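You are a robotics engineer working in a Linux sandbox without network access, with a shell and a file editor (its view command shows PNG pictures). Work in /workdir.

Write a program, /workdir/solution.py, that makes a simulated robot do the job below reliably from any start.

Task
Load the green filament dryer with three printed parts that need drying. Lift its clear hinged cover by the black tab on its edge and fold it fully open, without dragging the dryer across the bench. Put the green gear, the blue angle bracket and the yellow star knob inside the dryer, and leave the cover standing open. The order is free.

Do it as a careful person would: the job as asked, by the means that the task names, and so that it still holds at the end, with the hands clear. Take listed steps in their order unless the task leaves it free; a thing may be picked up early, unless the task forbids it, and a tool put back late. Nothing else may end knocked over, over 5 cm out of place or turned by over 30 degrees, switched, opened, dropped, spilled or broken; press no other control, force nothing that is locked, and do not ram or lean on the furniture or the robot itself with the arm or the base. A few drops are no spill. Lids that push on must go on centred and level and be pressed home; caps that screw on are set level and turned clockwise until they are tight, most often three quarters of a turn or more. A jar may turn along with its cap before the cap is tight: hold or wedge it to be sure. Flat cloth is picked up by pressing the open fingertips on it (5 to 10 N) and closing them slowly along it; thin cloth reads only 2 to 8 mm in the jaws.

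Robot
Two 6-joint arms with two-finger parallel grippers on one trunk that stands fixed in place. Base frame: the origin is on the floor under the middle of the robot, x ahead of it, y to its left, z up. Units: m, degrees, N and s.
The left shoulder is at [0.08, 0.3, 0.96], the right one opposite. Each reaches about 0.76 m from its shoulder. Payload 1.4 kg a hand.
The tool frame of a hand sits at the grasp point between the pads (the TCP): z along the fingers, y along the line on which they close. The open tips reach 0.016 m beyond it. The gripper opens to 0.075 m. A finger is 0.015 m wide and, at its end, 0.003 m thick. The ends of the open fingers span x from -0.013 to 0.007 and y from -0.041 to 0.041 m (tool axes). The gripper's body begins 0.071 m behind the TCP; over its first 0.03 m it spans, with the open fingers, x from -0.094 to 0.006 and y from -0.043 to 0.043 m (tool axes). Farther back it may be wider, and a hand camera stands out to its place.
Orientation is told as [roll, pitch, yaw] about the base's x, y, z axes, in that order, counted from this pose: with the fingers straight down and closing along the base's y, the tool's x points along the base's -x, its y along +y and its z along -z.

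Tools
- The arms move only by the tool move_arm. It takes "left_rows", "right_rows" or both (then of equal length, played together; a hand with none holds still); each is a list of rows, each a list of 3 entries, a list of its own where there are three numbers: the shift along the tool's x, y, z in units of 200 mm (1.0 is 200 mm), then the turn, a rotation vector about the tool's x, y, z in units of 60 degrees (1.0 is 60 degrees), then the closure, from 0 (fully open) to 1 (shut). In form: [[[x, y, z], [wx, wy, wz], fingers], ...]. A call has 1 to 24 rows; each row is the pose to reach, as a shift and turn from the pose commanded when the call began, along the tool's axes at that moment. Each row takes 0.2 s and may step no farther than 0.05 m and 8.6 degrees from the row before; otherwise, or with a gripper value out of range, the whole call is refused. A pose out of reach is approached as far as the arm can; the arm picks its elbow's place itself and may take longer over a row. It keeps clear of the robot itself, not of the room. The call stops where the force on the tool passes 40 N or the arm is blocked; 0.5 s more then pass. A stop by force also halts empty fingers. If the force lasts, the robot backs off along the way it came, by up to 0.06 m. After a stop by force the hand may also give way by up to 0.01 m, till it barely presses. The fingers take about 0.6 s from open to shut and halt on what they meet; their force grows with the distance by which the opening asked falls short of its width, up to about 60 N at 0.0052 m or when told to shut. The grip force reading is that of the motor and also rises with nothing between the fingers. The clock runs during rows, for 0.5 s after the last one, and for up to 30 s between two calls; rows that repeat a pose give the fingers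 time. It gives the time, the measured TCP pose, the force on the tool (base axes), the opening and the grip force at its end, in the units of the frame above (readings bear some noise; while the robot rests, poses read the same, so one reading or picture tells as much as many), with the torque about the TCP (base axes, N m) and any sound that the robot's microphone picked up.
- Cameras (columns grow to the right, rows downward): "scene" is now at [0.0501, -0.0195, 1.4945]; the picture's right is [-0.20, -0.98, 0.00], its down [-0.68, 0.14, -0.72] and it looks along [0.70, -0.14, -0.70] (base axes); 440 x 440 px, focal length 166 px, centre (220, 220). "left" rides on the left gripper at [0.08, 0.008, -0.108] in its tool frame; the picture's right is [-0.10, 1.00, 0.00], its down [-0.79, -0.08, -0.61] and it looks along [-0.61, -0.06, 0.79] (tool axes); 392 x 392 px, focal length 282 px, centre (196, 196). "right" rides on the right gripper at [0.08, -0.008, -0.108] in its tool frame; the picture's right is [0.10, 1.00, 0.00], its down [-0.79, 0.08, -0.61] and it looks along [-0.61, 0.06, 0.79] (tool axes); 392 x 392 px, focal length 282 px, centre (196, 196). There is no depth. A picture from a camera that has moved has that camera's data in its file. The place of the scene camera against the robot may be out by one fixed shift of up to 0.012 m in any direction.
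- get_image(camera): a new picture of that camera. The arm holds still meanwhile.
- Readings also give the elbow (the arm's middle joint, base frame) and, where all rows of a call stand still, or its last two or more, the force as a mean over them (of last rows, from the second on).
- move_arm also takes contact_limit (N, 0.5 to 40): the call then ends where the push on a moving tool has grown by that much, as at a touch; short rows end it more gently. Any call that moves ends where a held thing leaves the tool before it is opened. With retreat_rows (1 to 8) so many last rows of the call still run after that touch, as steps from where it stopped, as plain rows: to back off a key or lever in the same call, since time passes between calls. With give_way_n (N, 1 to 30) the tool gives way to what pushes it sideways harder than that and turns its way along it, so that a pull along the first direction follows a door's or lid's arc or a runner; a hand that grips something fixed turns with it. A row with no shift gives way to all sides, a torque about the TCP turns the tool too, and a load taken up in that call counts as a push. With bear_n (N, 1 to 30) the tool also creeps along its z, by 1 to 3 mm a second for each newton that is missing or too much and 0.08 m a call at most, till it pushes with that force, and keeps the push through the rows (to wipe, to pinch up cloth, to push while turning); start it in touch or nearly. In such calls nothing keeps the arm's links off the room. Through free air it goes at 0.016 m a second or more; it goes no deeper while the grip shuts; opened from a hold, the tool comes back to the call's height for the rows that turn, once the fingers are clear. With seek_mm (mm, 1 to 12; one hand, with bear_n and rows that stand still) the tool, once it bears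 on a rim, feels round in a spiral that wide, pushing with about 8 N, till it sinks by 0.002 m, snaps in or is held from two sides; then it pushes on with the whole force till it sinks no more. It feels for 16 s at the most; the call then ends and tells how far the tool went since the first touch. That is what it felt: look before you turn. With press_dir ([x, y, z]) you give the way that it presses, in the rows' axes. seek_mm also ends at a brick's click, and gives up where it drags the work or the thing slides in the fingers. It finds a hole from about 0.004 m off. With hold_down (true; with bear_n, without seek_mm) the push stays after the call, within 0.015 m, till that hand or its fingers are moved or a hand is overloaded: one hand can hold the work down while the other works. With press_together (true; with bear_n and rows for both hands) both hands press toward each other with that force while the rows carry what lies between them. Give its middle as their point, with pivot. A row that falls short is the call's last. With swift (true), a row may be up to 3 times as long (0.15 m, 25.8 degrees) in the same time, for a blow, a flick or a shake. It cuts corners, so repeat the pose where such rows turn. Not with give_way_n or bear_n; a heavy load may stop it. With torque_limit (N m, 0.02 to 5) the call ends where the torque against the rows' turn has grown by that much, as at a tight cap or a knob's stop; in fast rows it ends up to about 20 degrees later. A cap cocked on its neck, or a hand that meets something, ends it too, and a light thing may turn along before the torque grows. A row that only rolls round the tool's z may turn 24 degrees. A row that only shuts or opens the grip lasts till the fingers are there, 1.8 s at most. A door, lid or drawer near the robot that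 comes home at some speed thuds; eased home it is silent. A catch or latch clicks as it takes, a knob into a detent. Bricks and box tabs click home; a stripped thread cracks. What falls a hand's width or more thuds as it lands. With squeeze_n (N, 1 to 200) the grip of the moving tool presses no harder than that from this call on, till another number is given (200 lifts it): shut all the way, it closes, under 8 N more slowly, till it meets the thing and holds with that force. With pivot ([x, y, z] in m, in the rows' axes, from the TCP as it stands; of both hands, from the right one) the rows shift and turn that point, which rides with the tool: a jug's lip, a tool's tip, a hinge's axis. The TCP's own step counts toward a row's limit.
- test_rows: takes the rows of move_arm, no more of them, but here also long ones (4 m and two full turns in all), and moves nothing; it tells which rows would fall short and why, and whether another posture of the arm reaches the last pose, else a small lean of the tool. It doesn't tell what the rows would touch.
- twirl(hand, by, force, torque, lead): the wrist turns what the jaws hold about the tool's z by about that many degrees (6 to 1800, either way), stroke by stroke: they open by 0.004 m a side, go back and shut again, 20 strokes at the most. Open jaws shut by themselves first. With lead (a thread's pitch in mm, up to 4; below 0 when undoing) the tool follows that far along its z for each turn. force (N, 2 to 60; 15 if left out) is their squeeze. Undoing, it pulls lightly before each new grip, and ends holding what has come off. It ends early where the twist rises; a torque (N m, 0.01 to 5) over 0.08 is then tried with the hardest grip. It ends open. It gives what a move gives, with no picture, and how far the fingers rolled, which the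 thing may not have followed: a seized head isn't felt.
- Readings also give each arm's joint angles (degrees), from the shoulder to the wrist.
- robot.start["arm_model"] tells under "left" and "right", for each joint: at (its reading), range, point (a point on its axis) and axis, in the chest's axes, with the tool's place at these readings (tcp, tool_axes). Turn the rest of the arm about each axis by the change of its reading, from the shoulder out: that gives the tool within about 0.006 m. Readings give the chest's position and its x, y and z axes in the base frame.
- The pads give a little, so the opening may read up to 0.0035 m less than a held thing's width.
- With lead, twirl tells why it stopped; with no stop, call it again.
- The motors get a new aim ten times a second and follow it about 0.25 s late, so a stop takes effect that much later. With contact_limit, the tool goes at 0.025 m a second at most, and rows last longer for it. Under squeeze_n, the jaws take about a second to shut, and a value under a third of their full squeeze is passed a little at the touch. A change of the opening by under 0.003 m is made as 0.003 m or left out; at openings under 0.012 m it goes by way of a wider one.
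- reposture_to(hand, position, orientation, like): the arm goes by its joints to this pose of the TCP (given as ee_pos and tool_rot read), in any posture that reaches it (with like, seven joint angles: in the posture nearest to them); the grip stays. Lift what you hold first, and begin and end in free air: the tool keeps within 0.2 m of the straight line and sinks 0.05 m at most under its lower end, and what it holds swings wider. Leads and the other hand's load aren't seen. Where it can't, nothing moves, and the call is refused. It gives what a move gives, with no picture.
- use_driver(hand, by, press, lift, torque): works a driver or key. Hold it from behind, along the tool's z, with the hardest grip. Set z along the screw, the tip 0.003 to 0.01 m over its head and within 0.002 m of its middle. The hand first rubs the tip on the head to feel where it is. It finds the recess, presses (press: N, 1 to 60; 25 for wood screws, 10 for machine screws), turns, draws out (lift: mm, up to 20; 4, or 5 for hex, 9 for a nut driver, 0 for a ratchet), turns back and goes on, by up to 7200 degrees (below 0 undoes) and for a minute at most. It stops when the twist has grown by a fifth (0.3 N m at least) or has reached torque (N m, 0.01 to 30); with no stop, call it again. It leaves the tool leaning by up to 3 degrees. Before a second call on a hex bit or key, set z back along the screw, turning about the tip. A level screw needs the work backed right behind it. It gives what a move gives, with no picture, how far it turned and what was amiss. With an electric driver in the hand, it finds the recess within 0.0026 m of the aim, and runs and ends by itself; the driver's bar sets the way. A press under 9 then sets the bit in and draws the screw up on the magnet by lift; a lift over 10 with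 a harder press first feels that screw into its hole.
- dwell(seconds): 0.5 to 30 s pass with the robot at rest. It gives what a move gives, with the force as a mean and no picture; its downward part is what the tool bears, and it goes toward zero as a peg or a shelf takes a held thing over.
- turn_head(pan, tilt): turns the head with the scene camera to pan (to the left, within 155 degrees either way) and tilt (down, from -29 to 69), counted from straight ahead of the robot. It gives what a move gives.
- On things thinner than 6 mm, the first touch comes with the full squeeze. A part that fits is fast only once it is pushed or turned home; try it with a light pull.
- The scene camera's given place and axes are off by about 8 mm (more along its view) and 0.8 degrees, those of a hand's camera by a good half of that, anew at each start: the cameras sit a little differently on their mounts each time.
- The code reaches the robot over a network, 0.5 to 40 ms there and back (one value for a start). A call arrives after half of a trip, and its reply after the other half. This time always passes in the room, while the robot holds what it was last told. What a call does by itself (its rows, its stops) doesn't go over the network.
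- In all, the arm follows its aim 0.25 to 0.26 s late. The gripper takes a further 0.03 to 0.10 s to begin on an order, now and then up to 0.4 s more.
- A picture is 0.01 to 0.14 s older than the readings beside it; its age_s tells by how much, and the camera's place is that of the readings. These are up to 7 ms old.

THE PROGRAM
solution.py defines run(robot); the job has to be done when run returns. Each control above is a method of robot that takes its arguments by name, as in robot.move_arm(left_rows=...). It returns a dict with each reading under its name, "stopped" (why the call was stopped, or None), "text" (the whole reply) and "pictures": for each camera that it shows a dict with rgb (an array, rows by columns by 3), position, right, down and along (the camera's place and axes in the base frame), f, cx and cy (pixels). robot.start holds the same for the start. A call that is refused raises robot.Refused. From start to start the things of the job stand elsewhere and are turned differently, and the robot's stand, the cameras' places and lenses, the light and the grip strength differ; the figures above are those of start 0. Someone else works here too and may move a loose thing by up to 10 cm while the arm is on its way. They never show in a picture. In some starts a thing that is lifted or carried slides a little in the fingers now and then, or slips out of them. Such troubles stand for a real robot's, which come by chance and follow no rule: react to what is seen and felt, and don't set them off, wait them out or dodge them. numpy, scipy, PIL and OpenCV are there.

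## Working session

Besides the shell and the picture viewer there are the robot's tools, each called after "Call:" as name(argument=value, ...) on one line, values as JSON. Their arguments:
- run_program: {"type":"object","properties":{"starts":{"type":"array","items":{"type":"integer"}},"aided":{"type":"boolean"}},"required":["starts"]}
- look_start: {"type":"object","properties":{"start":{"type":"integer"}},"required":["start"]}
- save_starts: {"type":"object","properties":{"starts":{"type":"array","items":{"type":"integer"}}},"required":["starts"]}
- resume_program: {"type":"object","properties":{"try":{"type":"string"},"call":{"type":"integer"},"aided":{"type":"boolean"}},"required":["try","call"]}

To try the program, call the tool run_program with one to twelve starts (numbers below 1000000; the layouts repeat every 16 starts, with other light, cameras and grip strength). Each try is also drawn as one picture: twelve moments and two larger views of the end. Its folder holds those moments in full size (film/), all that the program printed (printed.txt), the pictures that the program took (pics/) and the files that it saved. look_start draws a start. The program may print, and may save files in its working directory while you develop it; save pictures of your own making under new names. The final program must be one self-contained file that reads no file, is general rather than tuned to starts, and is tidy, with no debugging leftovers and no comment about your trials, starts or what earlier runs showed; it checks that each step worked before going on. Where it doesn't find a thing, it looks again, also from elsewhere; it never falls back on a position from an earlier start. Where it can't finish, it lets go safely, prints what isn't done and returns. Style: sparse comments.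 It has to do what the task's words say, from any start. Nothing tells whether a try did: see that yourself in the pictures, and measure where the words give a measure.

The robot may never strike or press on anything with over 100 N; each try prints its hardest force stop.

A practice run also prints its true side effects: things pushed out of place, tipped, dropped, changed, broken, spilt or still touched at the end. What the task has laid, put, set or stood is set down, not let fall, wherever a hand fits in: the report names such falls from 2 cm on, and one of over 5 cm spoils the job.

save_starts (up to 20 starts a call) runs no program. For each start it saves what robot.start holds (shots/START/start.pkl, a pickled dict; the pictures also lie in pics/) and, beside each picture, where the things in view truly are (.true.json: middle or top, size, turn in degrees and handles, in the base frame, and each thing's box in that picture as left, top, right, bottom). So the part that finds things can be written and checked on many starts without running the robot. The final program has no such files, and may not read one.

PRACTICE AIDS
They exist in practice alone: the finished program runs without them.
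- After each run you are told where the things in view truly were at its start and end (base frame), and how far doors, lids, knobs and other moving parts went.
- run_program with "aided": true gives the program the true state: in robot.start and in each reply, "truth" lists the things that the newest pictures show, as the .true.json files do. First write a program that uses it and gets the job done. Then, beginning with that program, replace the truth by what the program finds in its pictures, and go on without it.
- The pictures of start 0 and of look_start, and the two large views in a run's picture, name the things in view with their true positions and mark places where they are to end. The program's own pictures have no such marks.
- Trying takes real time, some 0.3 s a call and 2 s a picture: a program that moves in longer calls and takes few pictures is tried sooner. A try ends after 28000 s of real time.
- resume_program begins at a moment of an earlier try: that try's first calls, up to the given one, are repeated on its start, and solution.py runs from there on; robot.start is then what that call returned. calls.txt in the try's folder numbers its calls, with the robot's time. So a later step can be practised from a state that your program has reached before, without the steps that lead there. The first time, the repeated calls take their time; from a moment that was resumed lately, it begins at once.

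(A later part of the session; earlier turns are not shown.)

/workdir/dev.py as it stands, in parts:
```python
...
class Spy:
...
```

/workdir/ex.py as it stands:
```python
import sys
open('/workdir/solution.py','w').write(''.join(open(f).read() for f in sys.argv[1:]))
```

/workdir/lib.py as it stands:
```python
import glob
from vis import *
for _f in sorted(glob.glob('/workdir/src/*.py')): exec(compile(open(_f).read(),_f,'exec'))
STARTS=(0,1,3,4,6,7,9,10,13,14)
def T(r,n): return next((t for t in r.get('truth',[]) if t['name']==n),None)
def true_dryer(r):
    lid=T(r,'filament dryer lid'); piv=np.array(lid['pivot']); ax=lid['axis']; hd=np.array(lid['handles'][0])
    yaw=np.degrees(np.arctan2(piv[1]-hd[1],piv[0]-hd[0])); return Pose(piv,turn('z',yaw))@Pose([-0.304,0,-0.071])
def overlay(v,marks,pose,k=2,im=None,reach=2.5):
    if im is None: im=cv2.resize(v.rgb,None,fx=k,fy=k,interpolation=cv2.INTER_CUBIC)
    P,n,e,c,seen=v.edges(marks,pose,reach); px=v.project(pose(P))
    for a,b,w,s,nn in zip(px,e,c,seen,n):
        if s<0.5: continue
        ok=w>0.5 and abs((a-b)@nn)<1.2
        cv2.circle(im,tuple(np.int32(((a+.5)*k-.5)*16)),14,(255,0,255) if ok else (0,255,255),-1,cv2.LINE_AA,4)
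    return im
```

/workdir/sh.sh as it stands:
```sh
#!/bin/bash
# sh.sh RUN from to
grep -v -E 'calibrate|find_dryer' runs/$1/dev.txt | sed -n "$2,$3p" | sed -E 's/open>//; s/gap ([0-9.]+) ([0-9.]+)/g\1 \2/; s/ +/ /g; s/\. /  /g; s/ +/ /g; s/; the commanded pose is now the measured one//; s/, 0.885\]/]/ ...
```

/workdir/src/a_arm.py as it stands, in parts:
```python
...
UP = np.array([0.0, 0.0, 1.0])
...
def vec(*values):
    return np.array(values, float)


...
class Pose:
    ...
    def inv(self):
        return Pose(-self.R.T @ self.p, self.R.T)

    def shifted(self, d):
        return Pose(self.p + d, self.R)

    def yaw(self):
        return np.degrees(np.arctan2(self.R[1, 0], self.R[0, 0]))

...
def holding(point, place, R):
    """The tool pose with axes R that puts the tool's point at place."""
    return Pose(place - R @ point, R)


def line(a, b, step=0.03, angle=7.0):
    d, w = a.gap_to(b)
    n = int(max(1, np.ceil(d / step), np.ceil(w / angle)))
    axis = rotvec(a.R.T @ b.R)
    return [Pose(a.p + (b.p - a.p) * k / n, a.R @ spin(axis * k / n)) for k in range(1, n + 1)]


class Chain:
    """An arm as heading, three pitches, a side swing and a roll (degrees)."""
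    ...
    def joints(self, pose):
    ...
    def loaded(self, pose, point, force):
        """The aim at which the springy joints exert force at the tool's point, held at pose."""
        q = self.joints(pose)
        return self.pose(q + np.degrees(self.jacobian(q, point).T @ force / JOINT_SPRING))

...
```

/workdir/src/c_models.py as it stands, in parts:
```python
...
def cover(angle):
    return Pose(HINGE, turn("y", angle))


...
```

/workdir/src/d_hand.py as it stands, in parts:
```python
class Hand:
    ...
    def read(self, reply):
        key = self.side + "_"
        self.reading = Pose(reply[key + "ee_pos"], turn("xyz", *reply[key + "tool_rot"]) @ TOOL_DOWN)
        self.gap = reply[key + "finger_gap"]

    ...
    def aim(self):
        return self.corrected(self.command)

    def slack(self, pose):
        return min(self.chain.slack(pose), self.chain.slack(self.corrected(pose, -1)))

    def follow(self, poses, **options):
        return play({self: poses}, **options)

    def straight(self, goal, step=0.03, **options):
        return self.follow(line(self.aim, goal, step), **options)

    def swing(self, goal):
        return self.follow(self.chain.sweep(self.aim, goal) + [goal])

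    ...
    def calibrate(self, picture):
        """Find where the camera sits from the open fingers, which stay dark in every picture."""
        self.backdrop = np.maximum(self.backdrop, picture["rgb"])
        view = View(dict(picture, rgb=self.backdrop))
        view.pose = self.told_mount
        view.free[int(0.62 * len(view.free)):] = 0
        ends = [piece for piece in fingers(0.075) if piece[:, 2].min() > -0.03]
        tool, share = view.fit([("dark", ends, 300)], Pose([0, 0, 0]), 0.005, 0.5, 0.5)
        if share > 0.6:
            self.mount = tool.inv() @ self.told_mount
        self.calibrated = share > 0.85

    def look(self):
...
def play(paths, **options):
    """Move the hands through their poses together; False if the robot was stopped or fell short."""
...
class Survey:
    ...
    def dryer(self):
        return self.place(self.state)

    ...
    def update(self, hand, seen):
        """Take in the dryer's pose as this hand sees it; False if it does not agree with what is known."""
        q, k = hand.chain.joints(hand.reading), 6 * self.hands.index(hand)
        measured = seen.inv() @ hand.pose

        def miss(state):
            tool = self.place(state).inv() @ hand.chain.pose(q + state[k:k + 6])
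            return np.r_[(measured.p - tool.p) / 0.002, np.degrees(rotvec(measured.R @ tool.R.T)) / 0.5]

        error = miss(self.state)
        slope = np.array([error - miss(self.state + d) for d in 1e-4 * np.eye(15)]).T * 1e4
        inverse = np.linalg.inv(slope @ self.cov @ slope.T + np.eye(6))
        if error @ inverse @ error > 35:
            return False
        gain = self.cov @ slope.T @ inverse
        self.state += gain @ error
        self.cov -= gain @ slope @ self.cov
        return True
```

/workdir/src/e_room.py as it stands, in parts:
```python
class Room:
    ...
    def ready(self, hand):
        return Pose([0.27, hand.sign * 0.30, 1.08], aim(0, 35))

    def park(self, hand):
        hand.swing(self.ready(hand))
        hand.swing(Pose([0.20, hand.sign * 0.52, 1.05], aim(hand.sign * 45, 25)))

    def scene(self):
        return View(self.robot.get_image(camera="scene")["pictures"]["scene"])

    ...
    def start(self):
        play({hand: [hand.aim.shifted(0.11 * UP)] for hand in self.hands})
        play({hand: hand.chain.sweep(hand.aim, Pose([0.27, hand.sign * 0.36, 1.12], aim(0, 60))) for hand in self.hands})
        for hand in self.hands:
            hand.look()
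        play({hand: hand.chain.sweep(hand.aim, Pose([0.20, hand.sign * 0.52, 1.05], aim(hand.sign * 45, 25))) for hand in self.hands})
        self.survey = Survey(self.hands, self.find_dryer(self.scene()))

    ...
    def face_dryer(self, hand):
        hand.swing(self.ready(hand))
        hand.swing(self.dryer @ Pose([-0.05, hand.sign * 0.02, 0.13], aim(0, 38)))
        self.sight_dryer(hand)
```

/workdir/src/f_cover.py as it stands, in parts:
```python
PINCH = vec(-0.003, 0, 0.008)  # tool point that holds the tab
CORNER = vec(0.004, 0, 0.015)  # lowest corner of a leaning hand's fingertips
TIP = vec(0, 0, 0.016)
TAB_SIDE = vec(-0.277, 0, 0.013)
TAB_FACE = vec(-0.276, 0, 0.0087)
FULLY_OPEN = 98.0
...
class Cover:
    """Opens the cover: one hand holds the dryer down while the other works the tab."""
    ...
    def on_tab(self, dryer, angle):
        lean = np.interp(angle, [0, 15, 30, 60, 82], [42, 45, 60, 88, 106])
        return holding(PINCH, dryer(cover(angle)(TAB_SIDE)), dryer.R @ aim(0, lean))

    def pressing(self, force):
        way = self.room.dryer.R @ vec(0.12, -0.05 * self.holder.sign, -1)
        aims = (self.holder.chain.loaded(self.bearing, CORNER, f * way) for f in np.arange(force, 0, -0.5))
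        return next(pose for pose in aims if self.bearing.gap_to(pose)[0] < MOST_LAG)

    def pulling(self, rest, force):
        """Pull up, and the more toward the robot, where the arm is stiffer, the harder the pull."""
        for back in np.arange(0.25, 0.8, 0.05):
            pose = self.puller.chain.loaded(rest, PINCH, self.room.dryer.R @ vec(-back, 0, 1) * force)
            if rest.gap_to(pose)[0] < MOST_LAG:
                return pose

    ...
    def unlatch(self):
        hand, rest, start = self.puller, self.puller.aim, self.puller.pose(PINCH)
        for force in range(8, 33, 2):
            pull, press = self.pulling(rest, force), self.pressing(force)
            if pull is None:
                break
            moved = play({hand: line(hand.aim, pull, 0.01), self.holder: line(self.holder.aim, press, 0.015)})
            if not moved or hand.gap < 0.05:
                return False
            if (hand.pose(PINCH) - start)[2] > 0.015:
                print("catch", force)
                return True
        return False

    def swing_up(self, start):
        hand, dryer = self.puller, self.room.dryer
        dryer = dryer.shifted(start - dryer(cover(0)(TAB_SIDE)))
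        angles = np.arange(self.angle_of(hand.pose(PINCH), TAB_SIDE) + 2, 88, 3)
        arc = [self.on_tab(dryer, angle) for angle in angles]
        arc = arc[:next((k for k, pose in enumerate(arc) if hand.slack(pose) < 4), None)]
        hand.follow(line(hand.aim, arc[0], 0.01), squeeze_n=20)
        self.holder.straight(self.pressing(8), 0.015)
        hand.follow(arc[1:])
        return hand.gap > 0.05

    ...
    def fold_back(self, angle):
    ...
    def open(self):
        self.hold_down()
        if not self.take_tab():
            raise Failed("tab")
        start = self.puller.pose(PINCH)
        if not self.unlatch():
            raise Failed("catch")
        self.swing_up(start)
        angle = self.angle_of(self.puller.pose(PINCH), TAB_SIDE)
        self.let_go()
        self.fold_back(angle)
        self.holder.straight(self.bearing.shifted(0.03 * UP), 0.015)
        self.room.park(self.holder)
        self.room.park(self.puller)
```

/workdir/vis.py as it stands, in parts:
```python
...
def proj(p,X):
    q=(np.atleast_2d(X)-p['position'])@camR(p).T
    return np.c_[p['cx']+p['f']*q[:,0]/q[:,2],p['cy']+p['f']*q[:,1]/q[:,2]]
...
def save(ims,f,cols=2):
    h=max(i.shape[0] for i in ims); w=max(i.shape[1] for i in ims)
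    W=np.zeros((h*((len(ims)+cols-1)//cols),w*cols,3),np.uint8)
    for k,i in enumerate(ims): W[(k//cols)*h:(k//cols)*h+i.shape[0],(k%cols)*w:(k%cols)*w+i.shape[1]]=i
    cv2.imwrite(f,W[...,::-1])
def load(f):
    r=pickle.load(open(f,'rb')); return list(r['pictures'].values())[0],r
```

```bash
cd /workdir && python3 - <<'E'
from lib import *
for s in range(16):
    th={}
    for c in('scene','left','right'):
        for t in json.load(open(f'shots/{s}/pics/000_{c}.true.json'))['things']: th[t['name']]=t
    d=true_dryer({'truth':list(th.values())})
    o=f"{s:2d} D {d.p[:2].round(3)} {d.yaw():5.1f}"
    for n in('plastic gear','plastic bracket','yellow knob','filament spool'):
        t=th.get(n)
        if t: 
            c=np.array(t['centre']); o+=f" |{n.split()[1][:1]} {c[:2].round(2)} {(d.inv()(c)[:2]*1000).round().astype(int)} y{t.get('yaw'):.0f}" if 'spool' not in n else f" | sp {c[:2].round(2)}"
    t=th.get('laser engraver lid'); o+=f" E {np.round(t['pivot'][:2],2)}" if t else ''
    print(o)
ims=[]
for s in (0,3,6,13):
  for n,nm in (('right_gear','plastic gear'),('left_bracket','plastic bracket'),('left_knob','yellow knob')):
    p,r=load(f'runs/009_start{s}/{n}.pkl'); t=T(r,nm)
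    if t is None: ims.append(np.zeros((300,300,3),np.uint8)); continue
    cx,cy=proj(p,t['centre'])[0]
    M=np.array([[2,0,150-2*cx],[0,2,150-2*cy]])
    ims.append(cv2.warpAffine(p['rgb'],M,(300,300),flags=cv2.INTER_CUBIC))
ims=[ims[3*k+j] for j in range(3) for k in range(4)]
save(ims,'/tmp/a.png',4)
E
```

```text
 0 D [0.402 0.   ]   0.0 |g [ 0.36 -0.2 ] [ -42 -196] y153 |b [0.5  0.16] [ 93 160] y10 |k [0.56 0.18] [157 177] y-5 | sp [0.47 0.4 ] E [ 0.89 -0.41]
 1 D [0.402 0.05 ]   0.0 |g [ 0.46 -0.15] [  53 -196] y-150 |b [0.5  0.23] [ 95 177] y94 |k [0.6  0.22] [194 166] y33 | sp [0.47 0.46] E [ 0.89 -0.36]
 2 D [ 0.4   -0.028]   1.7 |g [ 0.42 -0.22] [  12 -197] y-13 |b [0.46 0.18] [ 67 203] y-95 |k [0.52 0.22] [130 241] y154 | sp [0.47 0.4 ] E [ 0.89 -0.41]
 3 D [ 0.402 -0.05 ]   0.0 |g [ 0.43 -0.27] [  29 -220] y26 |b [0.44 0.12] [ 41 170] y-137 |k [0.56 0.12] [163 172] y-138 | sp [0.47 0.36] E [ 0.89 -0.46]
 4 D [ 0.352 -0.05 ]   0.0 |g [ 0.38 -0.25] [  28 -200] y-172 |b [0.33 0.12] [-20 170] y-2 |k [0.54 0.18] [190 228] y-144 | sp [0.42 0.36] E [ 0.84 -0.46]
 5 D [ 0.387 -0.007]  -3.1 |g [ 0.45 -0.2 ] [  70 -193] y-132 |b [0.4  0.15] [  9 161] y9 |k [0.57 0.19] [176 205] y-166 | sp [0.47 0.4 ] E [ 0.89 -0.41]
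 6 D [ 0.388 -0.004]   1.9 |g [ 0.43 -0.22] [  39 -216] y23 |b [0.42 0.22] [ 34 222] y157 |k [0.59 0.17] [203 167] y-88 | sp [0.52 0.4 ] E [ 0.94 -0.41]
 7 D [0.414 0.016]  -7.1 |g [ 0.45 -0.22] [  65 -233] y92 |k [0.61 0.22] [167 223] y154 | sp [0.47 0.4 ] E [ 0.89 -0.41]
 8 D [0.402 0.   ]   0.0 |g [ 0.45 -0.21] [  50 -207] y10 |b [0.37 0.19] [-31 190] y156 |k [0.6  0.18] [202 176] y-48 | sp [0.47 0.4 ] E [ 0.89 -0.41]
 9 D [0.402 0.05 ]   0.0 |g [ 0.37 -0.14] [ -36 -187] y-89 |b [0.43 0.28] [ 30 229] y-22 |k [0.42 0.22] [ 15 167] y128 | sp [0.47 0.46] E [ 0.89 -0.36]
10 D [0.402 0.   ]   0.0 |g [ 0.42 -0.18] [  18 -180] y-28 |b [0.35 0.09] [-48  86] y-37 |k [0.52 0.21] [115 213] y-119 | sp [0.47 0.4 ] E [ 0.89 -0.41]
11 D [ 0.402 -0.05 ]   0.0 |g [ 0.36 -0.25] [ -47 -200] y-81 |b [0.36 0.16] [-44 212] y112 |k [0.48 0.11] [ 79 163] y57 | sp [0.47 0.36] E [ 0.89 -0.46]
12 D [ 0.375 -0.004]   3.5 |g [ 0.43 -0.19] [  48 -194] y88 |b [0.41 0.22] [ 46 221] y39 |k [0.51 0.18] [142 172] y88 | sp [0.47 0.4 ] E [ 0.89 -0.41]
13 D [0.371 0.027]  10.6 |g [ 0.41 -0.15] [   7 -183] y167 |b [0.45 0.27] [126 228] y160 |k [0.54 0.25] [209 187] y-50 | sp [0.47 0.46] E [ 0.89 -0.36]
14 D [0.452 0.15 ]   0.0 |g [ 0.41 -0.04] [ -39 -193] y-11 |b [0.46 0.39] [ 10 236] y61 |k [0.58 0.32] [132 167] y55 | sp [0.52 0.56] E [ 0.94 -0.26]
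15 D [0.402 0.   ]   0.0 |g [ 0.43 -0.2 ] [  24 -198] y-93 |b [0.51 0.23] [106 232] y151 |k [0.51 0.16] [105 163] y135 | sp [0.47 0.4 ] E [ 0.89 -0.41]
```

View /tmp/a.png

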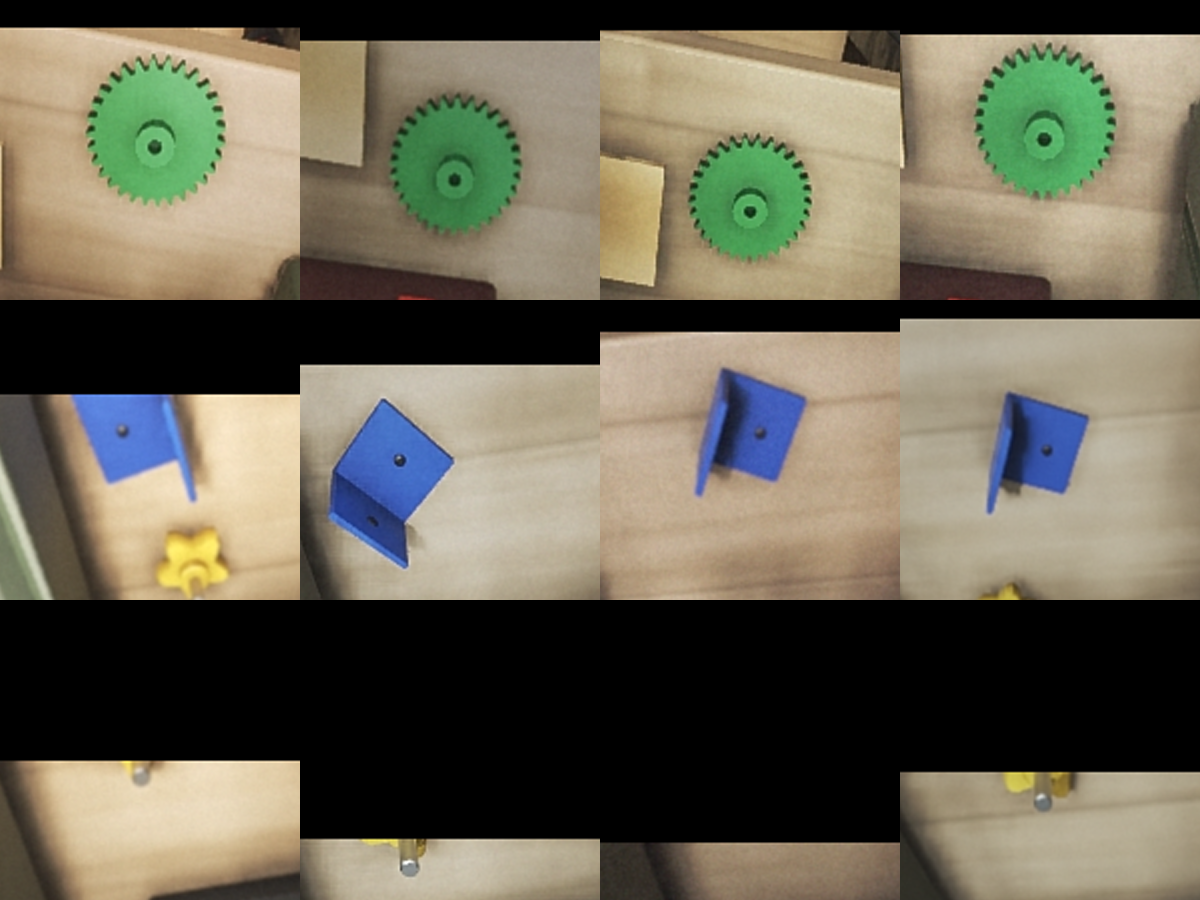

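```bash
cd /workdir && cat >> lib.py <<'E'
def things(s):
    th={}
    for c in('scene','left','right'):
        for t in json.load(open(f'/workdir/shots/{s}/pics/000_{c}.true.json'))['things']: th[t['name']]=t
    return th
def chains(s):
    st=pickle.load(open(f'/workdir/shots/{s}/start.pkl','rb'))
    return {k:Chain(st['arm_model'][k],st['chest position']) for k in('left','right')}
E
python3 - <<'E'
from lib import *
for s in (14,13,1,7,3,4):
    d=true_dryer({'truth':list(things(s).values())}); C=chains(s)
    for side,sg in(('left',1),('right',-1)):
        c=C[side]; o=[]
        for y,yaw in((0.02,0),(0.05,-10),(0.08,-20),(0.11,-25)):
            P=d@Pose([-0.05,sg*y,0.13],aim(sg*yaw,38)); o.append(round(c.slack(P)))
        R=aim(-sg*15,41,-sg*14); spot=vec(0.016,sg*0.1,0.07)
        H=d@holding(CORNER,spot,R)
        print(s,side,o,'hold',round(c.slack(H)),c.joints(H).round() if c.joints(H) is not None else None,'tab',round(c.slack(holding(PINCH,d(cover(0)(TAB_SIDE)),d.R@aim(0,42)))))
print(c.low,c.high,c.length,c.tcp,c.base,c.out)
E
./sh.sh 013_start14 5 20
```

```text
14 left [53, 55, 55, 53] hold 60 [  2.   9.  99.  36. -25. -14.] tab 67
14 right [-90, 28, 43, 48] hold 60 [ 40.  29.  72.  35.  -3. -19.] tab -90
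13 left [32, 42, 48, 50] hold 42 [-28. -10. 119.  28.   2.  17.] tab 49
13 right [45, 52, 55, 56] hold 58 [ 28.   6. 104.  29.  12.  -2.] tab 59
1 left [45, 51, 54, 53] hold 52 [-17.  -0. 110.  29. -13.   1.] tab 59
1 right [35, 45, 52, 55] hold 61 [ 33.   8. 101.  28.   2. -13.] tab 48
7 left [48, 53, 56, 56] hold 61 [-20.   8. 100.  31. -16.  -2.] tab 61
7 right [33, 44, 51, 53] hold 56 [ 29.   4. 105.  27.  -0. -16.] tab 47
3 left [35, 45, 52, 55] hold 61 [-33.   8. 101.  28.  -2.  13.] tab 48
3 right [45, 51, 54, 53] hold 51 [ 17.  -0. 110.  29.  13.  -1.] tab 59
4 left [33, 43, 50, 52] hold 51 [-38.  -0. 110.  27.   1.  17.] tab 47
4 right [41, 48, 50, 46] hold 42 [ 20. -11. 120.  30.  11.  -4.] tab 56
[-140.      -88.        0.      -74.2377  -85.     -108.    ] [140.     118.     161.2377 101.7623  85.     108.    ] [0.2639 0.2522 0.0739] [ 0.044  -0.      0.1663] [ 0.0601 -0.2998  0.9601] 0.020000249998437525
5 l 6.6 start [0.204 0.519 1.049] e [ 4 -1 -1.] F [-2 -4 -4.] g0.075 0.0 lid -0.0 ([0.603, 0.15], -90.0, 0)
5 r 6.6 start [ 0.201 -0.516 1.049] e [ 1 4 -1.] F [-0 5 -5.] g0.075 0.0 lid -0.0 ([0.603, 0.15], -90.0, 0)
7 r 10.4 hold_down>face_dryer>swing [ 0.272 -0.3 1.084] e [ 2 -0 4.] F [ 1 -2 2.] g0.075 0.0 lid -0.0 ([0.603, 0.15], -90.0, 0)
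8 r 14.1 hold_down>face_dryer>swing [0.393 0.127 0.985] e [-1 -2 5.] F [-0 -3 0.] g0.075 0.0 lid -0.0 ([0.603, 0.15], -90.0, 0)
 fit 9 hold_down>face_dryer>sight_dryer olive share 0.82 at [0.4549 0.1506 0.853 ] moved [11.3 2.4 3 ] [-0 -0.4 -0.2]
```

```bash
cd /workdir && python3 - <<'E'
import re
p='src/d_hand.py'; s=open(p).read()
s=s.replace("self.calibrated = share > 0.85","self.calibrated = share > 0.75")
s=s.replace('''        measured = seen.inv() @ hand.pose

''','''        if q is None:
            return False
        measured = seen.inv() @ hand.pose

''')
open(p,'w').write(s)
p='src/e_room.py'; s=open(p).read()
s=s.replace('''        hand.swing(self.dryer @ Pose([-0.05, hand.sign * 0.02, 0.13], aim(0, 38)))
''','''        poses = [self.dryer @ Pose([-0.05, hand.sign * y, 0.13], aim(-hand.sign * yaw, 38)) for y, yaw in ((0.02, 0), (0.05, 10), (0.08, 20))]
        hand.swing(max(poses, key=lambda pose: min(hand.slack(pose), 25)))
''')
open(p,'w').write(s)
p='src/f_cover.py'; s=open(p).read()
s=s.replace("TAB_SIDE = vec(-0.277, 0, 0.013)","TAB_SIDE = vec(-0.277, 0, 0.015)")
s=s.replace("vec(0.12, -0.05 * self.holder.sign, -1)","vec(0.40, -0.10 * self.holder.sign, -1)")
s=s.replace('''        for back in np.arange(0.25, 0.8, 0.05):
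            pose = self.puller.chain.loaded(rest, PINCH, self.room.dryer.R @ vec(-back, 0, 1) * force)''','''        for back in np.arange(0.45, 0.9, 0.05):
            pose = self.puller.chain.loaded(rest, PINCH, self.room.dryer.R @ vec(-back, 0.1 * self.puller.sign, 1) * force)''')
s=s.replace("self.pulling(rest, force), self.pressing(force)","self.pulling(rest, force), self.pressing(force - 2)")
s=s.replace("range(8, 33, 2)","range(8, 39, 2)")
s=s.replace("+ 2, 88, 3)","+ 2, FULLY_OPEN - 1, 2)").replace("[0, 15, 30, 60, 82], [42, 45, 60, 88, 106]","[0, 15, 30, 60, 82], [42, 45, 60, 88, 106]")
s=s.replace('''        hand.follow(line(hand.aim, arc[0], 0.01), squeeze_n=20)
        self.holder.straight(self.pressing(8), 0.015)
''','''        play({hand: line(hand.aim, arc[0], 0.015), self.holder: line(self.holder.aim, self.pressing(8), 0.015)}, squeeze_n=25)
''')
s=s.replace("        self.fold_back(angle)\n","        print('released', round(angle, 1))\n")
open(p,'w').write(s)
E
cat > e8.py <<'E'
def run(robot):
    room=Room(Spy(robot)); room.start(); c=Cover(room)
    try: c.open()
    except Failed as e: print('failed',e); return
    r=room.robot.get_image(camera='scene'); L,Rr=room.hands
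    tr={t['name']:t for t in r['truth']}
    def view(h,c,R,d):
        h.closure=0.0
        P=Pose(vec(*c)-R[:,2]*d,R)
        if h.slack(P)<5: print('skip'); return
        h.swing(Pose([P.p[0],P.p[1],1.06],R) if h.slack(Pose([P.p[0],P.p[1],1.06],R))>5 else room.ready(h)); h.swing(P); h.look(); h.straight(h.aim.shifted(0.07*UP))
    L.swing(room.ready(L))
    for n in('yellow knob','plastic bracket'):
        if n in tr: view(L,tr[n]['centre'],aim(0,25),0.10)
    room.park(L); Rr.swing(room.ready(Rr))
    if 'plastic gear' in tr: view(Rr,tr['plastic gear']['centre'],aim(0,42),0.10)
    room.park(Rr)
E
python3 ex.py src/*.py dev.py e8.py; grep -n "def swing_up" -A12 src/f_cover.py
```

```text
80:    def swing_up(self, start):
81-        hand, dryer = self.puller, self.room.dryer
82-        dryer = dryer.shifted(start - dryer(cover(0)(TAB_SIDE)))
83-        angles = np.arange(self.angle_of(hand.pose(PINCH), TAB_SIDE) + 2, FULLY_OPEN - 1, 2)
84-        arc = [self.on_tab(dryer, angle) for angle in angles]
85-        arc = arc[:next((k for k, pose in enumerate(arc) if hand.slack(pose) < 4), None)]
86-        play({hand: line(hand.aim, arc[0], 0.015), self.holder: line(self.holder.aim, self.pressing(8), 0.015)}, squeeze_n=25)
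87-        hand.follow(arc[1:])
88-        return hand.gap > 0.05
89-
90-    def let_go(self):
91-        hand = self.puller
92-        hand.grip(0.075)
```

Call:
run_program(starts=[1,7,14,5], aided=true)

```text
start 1: the program ran to its end; ended at 97 s after 61 calls; force stops 0; side effects: none; picture: runs/015_start1/film.png
truly, at the start (base frame, m): filament dryer lid middle [0.57, 0.05, 0.955], turned to -0.0 degrees (shut 0.0, open 98.0); plastic gear middle [0.455, -0.146, 0.858], turned -150.0 degrees; filament dryer well top [0.575, 0.05, 0.88], turned -90.0 degrees; plastic bracket middle [0.497, 0.227, 0.868], turned 94.0 degrees; yellow knob middle [0.596, 0.216, 0.867], turned 33.0 degrees; filament dryer middle [0.553, 0.05, 0.885], turned -90.0 degrees; plywood blank middle [0.404, -0.26, 0.853], turned -91.0 degrees; plywood blank middle [0.404, -0.372, 0.853], turned -87.0 degrees; filament dryer switch middle [0.394, 0.14, 0.882], turned to -7.0 degrees (shut -7.0, open 7.0); filament spool middle [0.469, 0.455, 0.882], turned 157.0 degrees; plywood blank middle [0.404, -0.484, 0.853], turned -93.0 degrees; laser engraver switch middle [0.478, -0.18, 0.905], turned to -7.0 degrees (shut -7.0, open 7.0); laser engraver start key middle [0.481, -0.42, 0.905], slid to -0.0 (shut 0.0, open 0.002); filament dryer heat dial middle [0.391, -0.034, 0.878], turned to 0.0 degrees (shut 0.0, open 120.0); laser engraver lid middle [0.707, -0.36, 0.987], turned to 0.0 degrees (shut 0.0, open 88.0); filament printer bed middle [0.679, 0.63, 0.928], slid to 0.0 (shut -0.085, open 0.015)
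truly, at the end (base frame, m): filament dryer lid middle [0.759, 0.05, 1.051], turned to 98.0 degrees (shut 0.0, open 98.0); plastic gear middle [0.455, -0.146, 0.858], turned -150.0 degrees; filament dryer well top [0.575, 0.05, 0.88], turned -90.0 degrees; plastic bracket middle [0.497, 0.227, 0.868], turned 94.0 degrees; yellow knob middle [0.596, 0.216, 0.867], turned 33.0 degrees; filament dryer middle [0.553, 0.05, 0.885], turned -90.0 degrees; plywood blank middle [0.404, -0.484, 0.853], turned -93.0 degrees; filament spool middle [0.469, 0.455, 0.882], turned 157.0 degrees; plywood blank middle [0.404, -0.372, 0.853], turned -87.0 degrees; laser engraver stop key middle [0.481, -0.47, 0.905], slid to -0.0 (shut 0.0, open 0.002); laser engraver start key middle [0.481, -0.42, 0.905], slid to -0.0 (shut 0.0, open 0.002); plywood blank middle [0.404, -0.26, 0.853], turned -91.0 degrees
truly, parts that move: filament dryer lid turns from 0 (shut) to 98 (open) degrees: -0 at the start, -0 to 98 on the way, 98 at the end; filament dryer switch turns from -7 (shut) to 7 (open) degrees: -7 at the start, -7 to -7 on the way, -7 at the end; laser engraver switch turns from -7 (shut) to 7 (open) degrees: -7 at the start, -7 to -7 on the way, -7 at the end; laser engraver start key slides from 0 (shut) to 2 (open) mm: -0 at the start, -0 to -0 on the way, -0 at the end; filament dryer heat dial turns from 0 (shut) to 120 (open) degrees: 0 at the start, 0 to 0 on the way, 0 at the end; laser engraver lid turns from 0 (shut) to 88 (open) degrees: 0 at the start, 0 to 0 on the way, 0 at the end; filament printer bed slides from -85 (shut) to 15 (open) mm: 0 at the start, 0 to 0 on the way, 0 at the end; laser engraver stop key slides from 0 (shut) to 2 (open) mm: -0 at the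 start, -0 to -0 on the way, -0 at the end
catch 18
released 91.6

start 7: the program ran to its end; ended at 96 s after 63 calls; force stops 0; side effects: none; picture: runs/015_start7/film.png
truly, at the start (base frame, m): filament dryer lid middle [0.581, -0.004, 0.955], turned to -0.0 degrees (shut 0.0, open 98.0); plastic gear middle [0.45, -0.223, 0.858], turned 92.0 degrees; filament dryer well top [0.586, -0.005, 0.88], turned -97.0 degrees; yellow knob middle [0.607, 0.217, 0.867], turned 154.0 degrees; filament dryer middle [0.564, -0.002, 0.885], turned -97.0 degrees; plywood blank middle [0.404, -0.31, 0.853], turned -91.0 degrees; plywood blank middle [0.404, -0.422, 0.853], turned -87.0 degrees; laser engraver switch middle [0.478, -0.23, 0.905], turned to -7.0 degrees (shut -7.0, open 7.0); filament spool middle [0.469, 0.405, 0.882], turned 157.0 degrees; filament dryer switch middle [0.417, 0.106, 0.882], turned to -7.0 degrees (shut -7.0, open 7.0); filament dryer heat dial middle [0.393, -0.066, 0.878], turned to 0.0 degrees (shut 0.0, open 120.0); plywood blank middle [0.404, -0.534, 0.853], turned -93.0 degrees; filament printer stop key middle [0.576, 0.452, 0.88], slid to -0.0 (shut 0.0, open 0.002); laser engraver lid middle [0.707, -0.41, 0.987], turned to 0.0 degrees (shut 0.0, open 88.0)
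truly, at the end (base frame, m): filament dryer lid middle [0.768, -0.027, 1.051], turned to 98.0 degrees (shut 0.0, open 98.0); plastic gear middle [0.45, -0.223, 0.858], turned 92.0 degrees; filament dryer well top [0.586, -0.005, 0.88], turned -97.0 degrees; plastic bracket middle [0.433, 0.187, 0.868], turned -171.0 degrees; yellow knob middle [0.607, 0.217, 0.867], turned 154.0 degrees; filament dryer middle [0.564, -0.002, 0.885], turned -97.0 degrees; plywood blank middle [0.404, -0.534, 0.853], turned -93.0 degrees; plywood blank middle [0.404, -0.422, 0.853], turned -87.0 degrees; laser engraver stop key middle [0.481, -0.52, 0.905], slid to -0.0 (shut 0.0, open 0.002); laser engraver start key middle [0.481, -0.47, 0.905], slid to -0.0 (shut 0.0, open 0.002); filament spool middle [0.469, 0.405, 0.882], turned 157.0 degrees; plywood blank middle [0.404, -0.31, 0.853], turned -91.0 degrees; filament printer stop key middle [0.576, 0.452, 0.88], slid to -0.0 (shut 0.0, open 0.002); laser engraver switch middle [0.478, -0.23, 0.905], turned to -7.0 degrees (shut -7.0, open 7.0)
truly, parts that move: filament dryer lid turns from 0 (shut) to 98 (open) degrees: -0 at the start, -0 to 98 on the way, 98 at the end; laser engraver switch turns from -7 (shut) to 7 (open) degrees: -7 at the start, -7 to -7 on the way, -7 at the end; filament dryer switch turns from -7 (shut) to 7 (open) degrees: -7 at the start, -7 to -7 on the way, -7 at the end; filament dryer heat dial turns from 0 (shut) to 120 (open) degrees: 0 at the start, 0 to 0 on the way, 0 at the end; filament printer stop key slides from 0 (shut) to 2 (open) mm: -0 at the start, -0 to -0 on the way, -0 at the end; laser engraver lid turns from 0 (shut) to 88 (open) degrees: 0 at the start, 0 to 0 on the way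, 0 at the end; laser engraver stop key slides from 0 (shut) to 2 (open) mm: -0 at the start, -0 to -0 on the way, -0 at the end; laser engraver start key slides from 0 (shut) to 2 (open) mm: -0 at the start, -0 to -0 on the way, -0 at the end
catch 24
released 83.5

start 14: the program ran to its end; ended at 99 s after 66 calls; force stops 0; side effects: none; picture: runs/015_start14/film.png
truly, at the start (base frame, m): filament dryer lid middle [0.62, 0.15, 0.955], turned to -0.0 degrees (shut 0.0, open 98.0); plastic gear middle [0.413, -0.043, 0.858], turned -11.0 degrees; filament dryer well top [0.625, 0.15, 0.88], turned -90.0 degrees; plastic bracket middle [0.462, 0.386, 0.868], turned 61.0 degrees; yellow knob middle [0.584, 0.317, 0.867], turned 55.0 degrees; filament dryer middle [0.603, 0.15, 0.885], turned -90.0 degrees; plywood blank middle [0.454, -0.272, 0.853], turned -87.0 degrees; plywood blank middle [0.454, -0.384, 0.853], turned -93.0 degrees; laser engraver start key middle [0.531, -0.32, 0.905], slid to -0.0 (shut 0.0, open 0.002); filament dryer switch middle [0.444, 0.24, 0.882], turned to -7.0 degrees (shut -7.0, open 7.0); plywood blank middle [0.454, -0.16, 0.853], turned -91.0 degrees; laser engraver switch middle [0.528, -0.08, 0.905], turned to -7.0 degrees (shut -7.0, open 7.0); filament dryer heat dial middle [0.441, 0.066, 0.878], turned to 0.0 degrees (shut 0.0, open 120.0); filament spool middle [0.519, 0.555, 0.882], turned 157.0 degrees; laser engraver lid middle [0.757, -0.26, 0.987], turned to 0.0 degrees (shut 0.0, open 88.0)
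truly, at the end (base frame, m): filament dryer lid middle [0.809, 0.15, 1.051], turned to 98.0 degrees (shut 0.0, open 98.0); plastic gear middle [0.413, -0.043, 0.858], turned -11.0 degrees; filament dryer well top [0.625, 0.15, 0.88], turned -90.0 degrees; plastic bracket middle [0.462, 0.386, 0.868], turned 61.0 degrees; yellow knob middle [0.584, 0.317, 0.867], turned 55.0 degrees; filament dryer middle [0.603, 0.15, 0.885], turned -90.0 degrees; plywood blank middle [0.454, -0.384, 0.853], turned -93.0 degrees; filament spool middle [0.519, 0.555, 0.882], turned 157.0 degrees; laser engraver stop key middle [0.531, -0.37, 0.905], slid to -0.0 (shut 0.0, open 0.002); plywood blank middle [0.454, -0.272, 0.853], turned -87.0 degrees; filament dryer switch middle [0.444, 0.24, 0.882], turned to -7.0 degrees (shut -7.0, open 7.0); laser engraver start key middle [0.531, -0.32, 0.905], slid to -0.0 (shut 0.0, open 0.002)
truly, parts that move: filament dryer lid turns from 0 (shut) to 98 (open) degrees: -0 at the start, -0 to 98 on the way, 98 at the end; laser engraver start key slides from 0 (shut) to 2 (open) mm: -0 at the start, -0 to -0 on the way, -0 at the end; filament dryer switch turns from -7 (shut) to 7 (open) degrees: -7 at the start, -7 to -7 on the way, -7 at the end; laser engraver switch turns from -7 (shut) to 7 (open) degrees: -7 at the start, -7 to -7 on the way, -7 at the end; filament dryer heat dial turns from 0 (shut) to 120 (open) degrees: 0 at the start, 0 to 0 on the way, 0 at the end; laser engraver lid turns from 0 (shut) to 88 (open) degrees: 0 at the start, 0 to 0 on the way, 0 at the end; laser engraver stop key slides from 0 (shut) to 2 (open) mm: -0 at the start, -0 to -0 on the way, -0 at the end
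catch 20
released 87.5

start 5: the program ran to its end; ended at 97 s after 65 calls; force stops 0; side effects: none; picture: runs/015_start5/film.png
truly, at the start (base frame, m): filament dryer lid middle [0.555, -0.016, 0.955], turned to -0.0 degrees (shut 0.0, open 98.0); plastic gear middle [0.447, -0.203, 0.858], turned -132.0 degrees; filament dryer well top [0.56, -0.016, 0.88], turned -93.0 degrees; plastic bracket middle [0.405, 0.154, 0.868], turned 9.0 degrees; yellow knob middle [0.574, 0.189, 0.867], turned -166.0 degrees; filament dryer middle [0.538, -0.015, 0.885], turned -93.0 degrees; plywood blank middle [0.404, -0.31, 0.853], turned -91.0 degrees; plywood blank middle [0.404, -0.422, 0.853], turned -87.0 degrees; filament spool middle [0.469, 0.405, 0.882], turned 157.0 degrees; filament dryer heat dial middle [0.372, -0.09, 0.878], turned to 0.0 degrees (shut 0.0, open 120.0); plywood blank middle [0.404, -0.534, 0.853], turned -93.0 degrees; laser engraver lid middle [0.707, -0.41, 0.987], turned to 0.0 degrees (shut 0.0, open 88.0)
truly, at the end (base frame, m): filament dryer lid middle [0.743, -0.025, 1.051], turned to 98.0 degrees (shut 0.0, open 98.0); plastic gear middle [0.447, -0.203, 0.858], turned -132.0 degrees; filament dryer well top [0.56, -0.016, 0.88], turned -93.0 degrees; plastic bracket middle [0.405, 0.154, 0.868], turned 9.0 degrees; yellow knob middle [0.574, 0.189, 0.867], turned -166.0 degrees; filament dryer middle [0.538, -0.015, 0.885], turned -93.0 degrees; plywood blank middle [0.404, -0.534, 0.853], turned -93.0 degrees; plywood blank middle [0.404, -0.422, 0.853], turned -87.0 degrees; laser engraver stop key middle [0.481, -0.52, 0.905], slid to -0.0 (shut 0.0, open 0.002); laser engraver start key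 middle [0.481, -0.47, 0.905], slid to -0.0 (shut 0.0, open 0.002); filament spool middle [0.469, 0.405, 0.882], turned 157.0 degrees; plywood blank middle [0.404, -0.31, 0.853], turned -91.0 degrees
truly, parts that move: filament dryer lid turns from 0 (shut) to 98 (open) degrees: -0 at the start, -0 to 98 on the way, 98 at the end; filament dryer heat dial turns from 0 (shut) to 120 (open) degrees: 0 at the start, 0 to 0 on the way, 0 at the end; laser engraver lid turns from 0 (shut) to 88 (open) degrees: 0 at the start, 0 to 0 on the way, 0 at the end; laser engraver switch turns from -7 (shut) to 7 (open) degrees: -7 at the start, -7 to -7 on the way, -7 at the end; laser engraver start key slides from 0 (shut) to 2 (open) mm: -0 at the start, -0 to -0 on the way, -0 at the end; filament dryer switch turns from -7 (shut) to 7 (open) degrees: -7 at the start, -7 to -7 on the way, -7 at the end; filament printer bed slides from -85 (shut) to 15 (open) mm: 0 at the start, 0 to 0 on the way, 0 at the end; filament printer print head slides from -90 (shut) to 90 (open) mm: 0 at the start, 0 to 0 on the way, 0 at the end
catch 18
released 90.2
```

```bash
cd /workdir && for s in 7 1; do grep -E "unlatch|swing_up|let_go" runs/015_start$s/dev.txt | tail -11 | sed -E 's/open>//; s/ +/ /g; s/\. /  /g; s/ +/ /g; s/, 0.885\]/]/' | cut -c1-150; echo; done; ls runs/015_start7/*.pkl | tail -5
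python3 - <<'E'
from lib import *
ims=[]
for s in (1,7,14,5):
    f=sorted(glob.glob(f'runs/015_start{s}/*scene.pkl'))[-1]; p,r=load(f); ims.append(cv2.resize(p['rgb'][60:360,20:420],None,fx=1.6,fy=1.6,interpolation=cv2.INTER_CUBIC))
save(ims,'/tmp/a.png',2)
E
```

```text
32 r 40.7 unlatch [0.44 0.013 0.944] e [ -8 -17 -75.] F [ 8 1 -16.] gap 0.056 43.1 lid 0.2 ([0.564, -0.002], -97.0, 0)
32 l 40.7 unlatch [0.444 0.117 0.932] e [ 29 -26 68.] F [-7 4 22.] gap 0.0 39.7 lid 0.2 ([0.564, -0.002], -97.0, 0)
33 r 41.5 unlatch [0.44 0.014 0.945] e [ -8 -18 -83.] F [ 11 6 -16.] gap 0.056 42.5 lid 0.2 ([0.564, -0.002], -97.0, 0)
33 l 41.5 unlatch [0.444 0.117 0.93 ] e [ 33 -29 71.] F [-7 4 22.] gap 0.0 40.0 lid 0.2 ([0.564, -0.002], -97.0, 0)
34 r 42.3 unlatch [0.451 0.012 1.011] e [ 4 -21 -26.] F [ 4 0 -4.] gap 0.056 44.6 lid 15.0 ([0.564, -0.002], -97.0, 0)
34 l 42.3 unlatch [0.444 0.118 0.929] e [ 36 -32 77.] F [-8 4 23.] gap 0.0 39.5 lid 15.0 ([0.564, -0.002], -97.0, 0)
35 r 43.7 swing_up [0.459 0.009 1.029] e [2 0 8.] F [-3 -6 -3.] gap 0.056 25.1 lid 19.2 ([0.564, -0.002], -97.0, 0)
35 l 43.7 swing_up [0.445 0.116 0.935] e [ 15 -12 40.] F [-5 3 12.] gap 0.0 40.3 lid 19.2 ([0.564, -0.002], -97.0, 0)
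37 r 51.4 swing_up [ 0.697 -0.024 1.198] e [-2 -5 6.] F [-12 -8 -3.] gap 0.056 25.8 lid 83.6 ([0.564, -0.002], -97.0, 0)
38 r 53.4 let_go>grip [ 0.697 -0.026 1.199] e [-2 -6 6.] F [-1 0 -0.] gap 0.0748 0.0 lid 98.0 ([0.564, -0.002], -97.0, 0)
39 r 54.8 let_go [ 0.649 -0.012 1.196] e [ 4 1 -8.] F [8 6 2.] gap 0.0748 0.0 lid 98.0 ([0.564, -0.002], -97.0, 0)

30 l 40.0 unlatch [0.424 0.051 0.945] e [-14 9 -46.] F [ 5 -5 -10.] gap 0.0559 44.9 lid 0.2 ([0.553, 0.05], -90.0, 0)
30 r 40.0 unlatch [ 0.419 -0.054 0.933] e [16 31 54.] F [-7 -2 14.] gap 0.0 41.6 lid 0.2 ([0.553, 0.05], -90.0, 0)
31 l 40.8 unlatch [0.425 0.051 0.945] e [-15 11 -53.] F [ 8 -6 -9.] gap 0.0559 44.3 lid 0.2 ([0.553, 0.05], -90.0, 0)
31 r 40.8 unlatch [ 0.419 -0.054 0.933] e [19 35 61.] F [-9 -1 17.] gap 0.0 41.2 lid 0.2 ([0.553, 0.05], -90.0, 0)
32 l 41.6 unlatch [0.427 0.051 0.968] e [-13 11 -37.] F [ 4 -3 -5.] gap 0.0559 44.8 lid 5.3 ([0.553, 0.05], -90.0, 0)
32 r 41.6 unlatch [ 0.419 -0.054 0.933] e [23 40 67.] F [-10 -2 19.] gap 0.0 41.5 lid 5.3 ([0.553, 0.05], -90.0, 0)
33 l 42.8 swing_up [0.429 0.053 0.978] e [-0 0 -2.] F [-6 5 -5.] gap 0.0561 26.9 lid 7.9 ([0.553, 0.05], -90.0, 0)
33 r 42.8 swing_up [ 0.419 -0.054 0.934] e [10 23 41.] F [-8 -2 12.] gap 0.0 41.6 lid 7.9 ([0.553, 0.05], -90.0, 0)
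35 l 52.4 swing_up [0.725 0.058 1.197] e [-3 5 4.] F [-13 5 -4.] gap 0.0559 27.2 lid 91.8 ([0.553, 0.05], -90.0, 0)
36 l 53.5 let_go>grip [0.725 0.056 1.199] e [-3 3 6.] F [-3 1 -0.] gap 0.075 0.0 lid 98.0 ([0.553, 0.05], -90.0, 0)
37 l 54.9 let_go [0.677 0.052 1.199] e [ 4 -0 -6.] F [ 8 -4 3.] gap 0.075 0.0 lid 98.0 ([0.553, 0.05], -90.0, 0)

runs/015_start7/p008_right.pkl
runs/015_start7/p009_scene.pkl
runs/015_start7/p010_left.pkl
runs/015_start7/p011_left.pkl
runs/015_start7/p012_right.pkl
```

View /tmp/a.png

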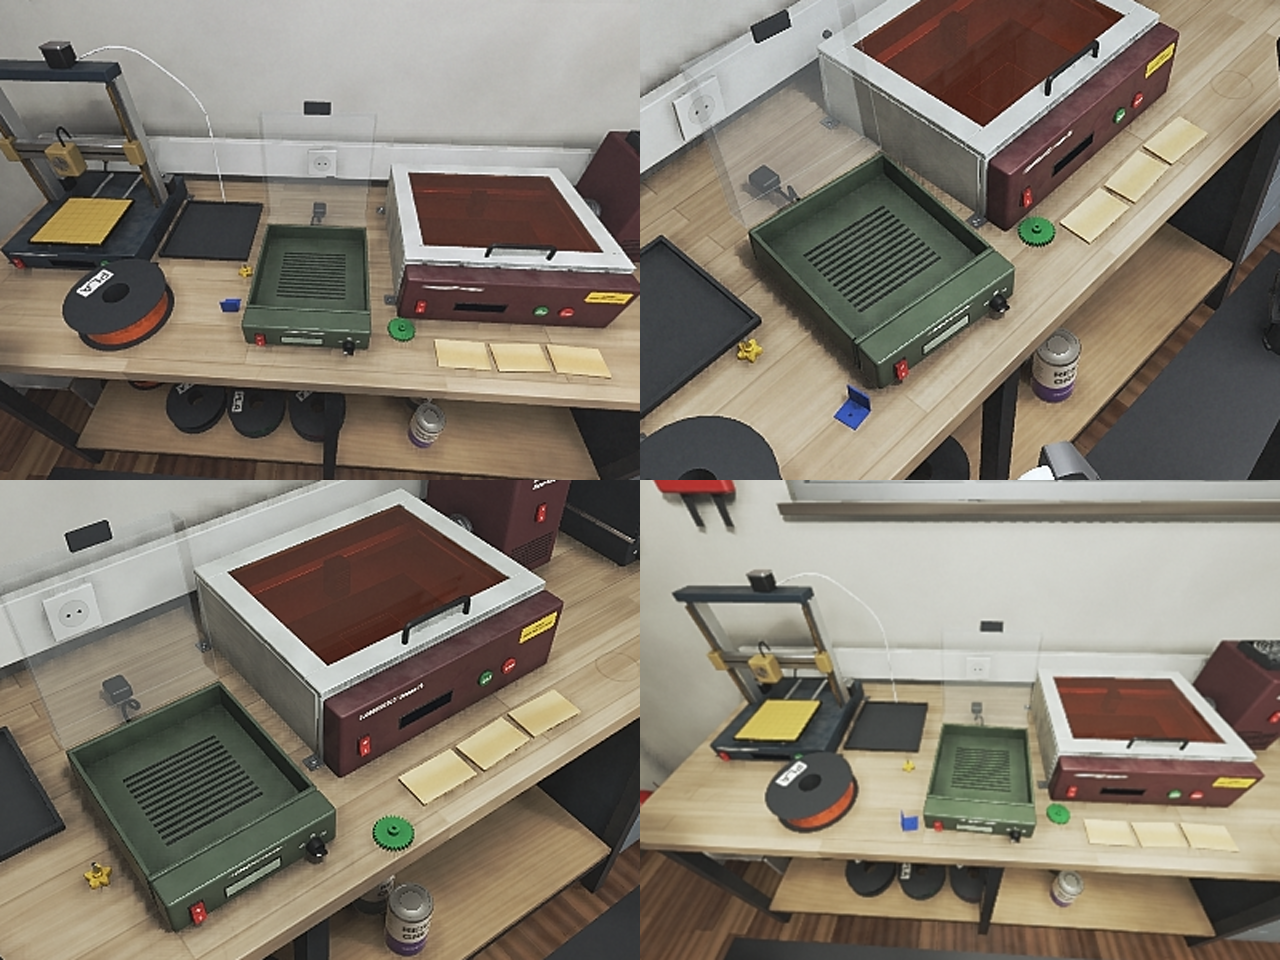

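```bash
cd /workdir && python3 - <<'E'
from lib import *
ims=[]
for s in (1,7,14,5):
    fs=sorted(glob.glob(f'runs/015_start{s}/p*.pkl')); k=[i for i,f in enumerate(fs) if 'scene' in f][-1]
    row=[load(f)[0]['rgb'][:260] for f in fs[k+1:]]
    ims+=row+[np.zeros((260,392,3),np.uint8)]*(3-len(row))
save(ims,'/tmp/a.png',3)
E
```

```text
(no output)
```

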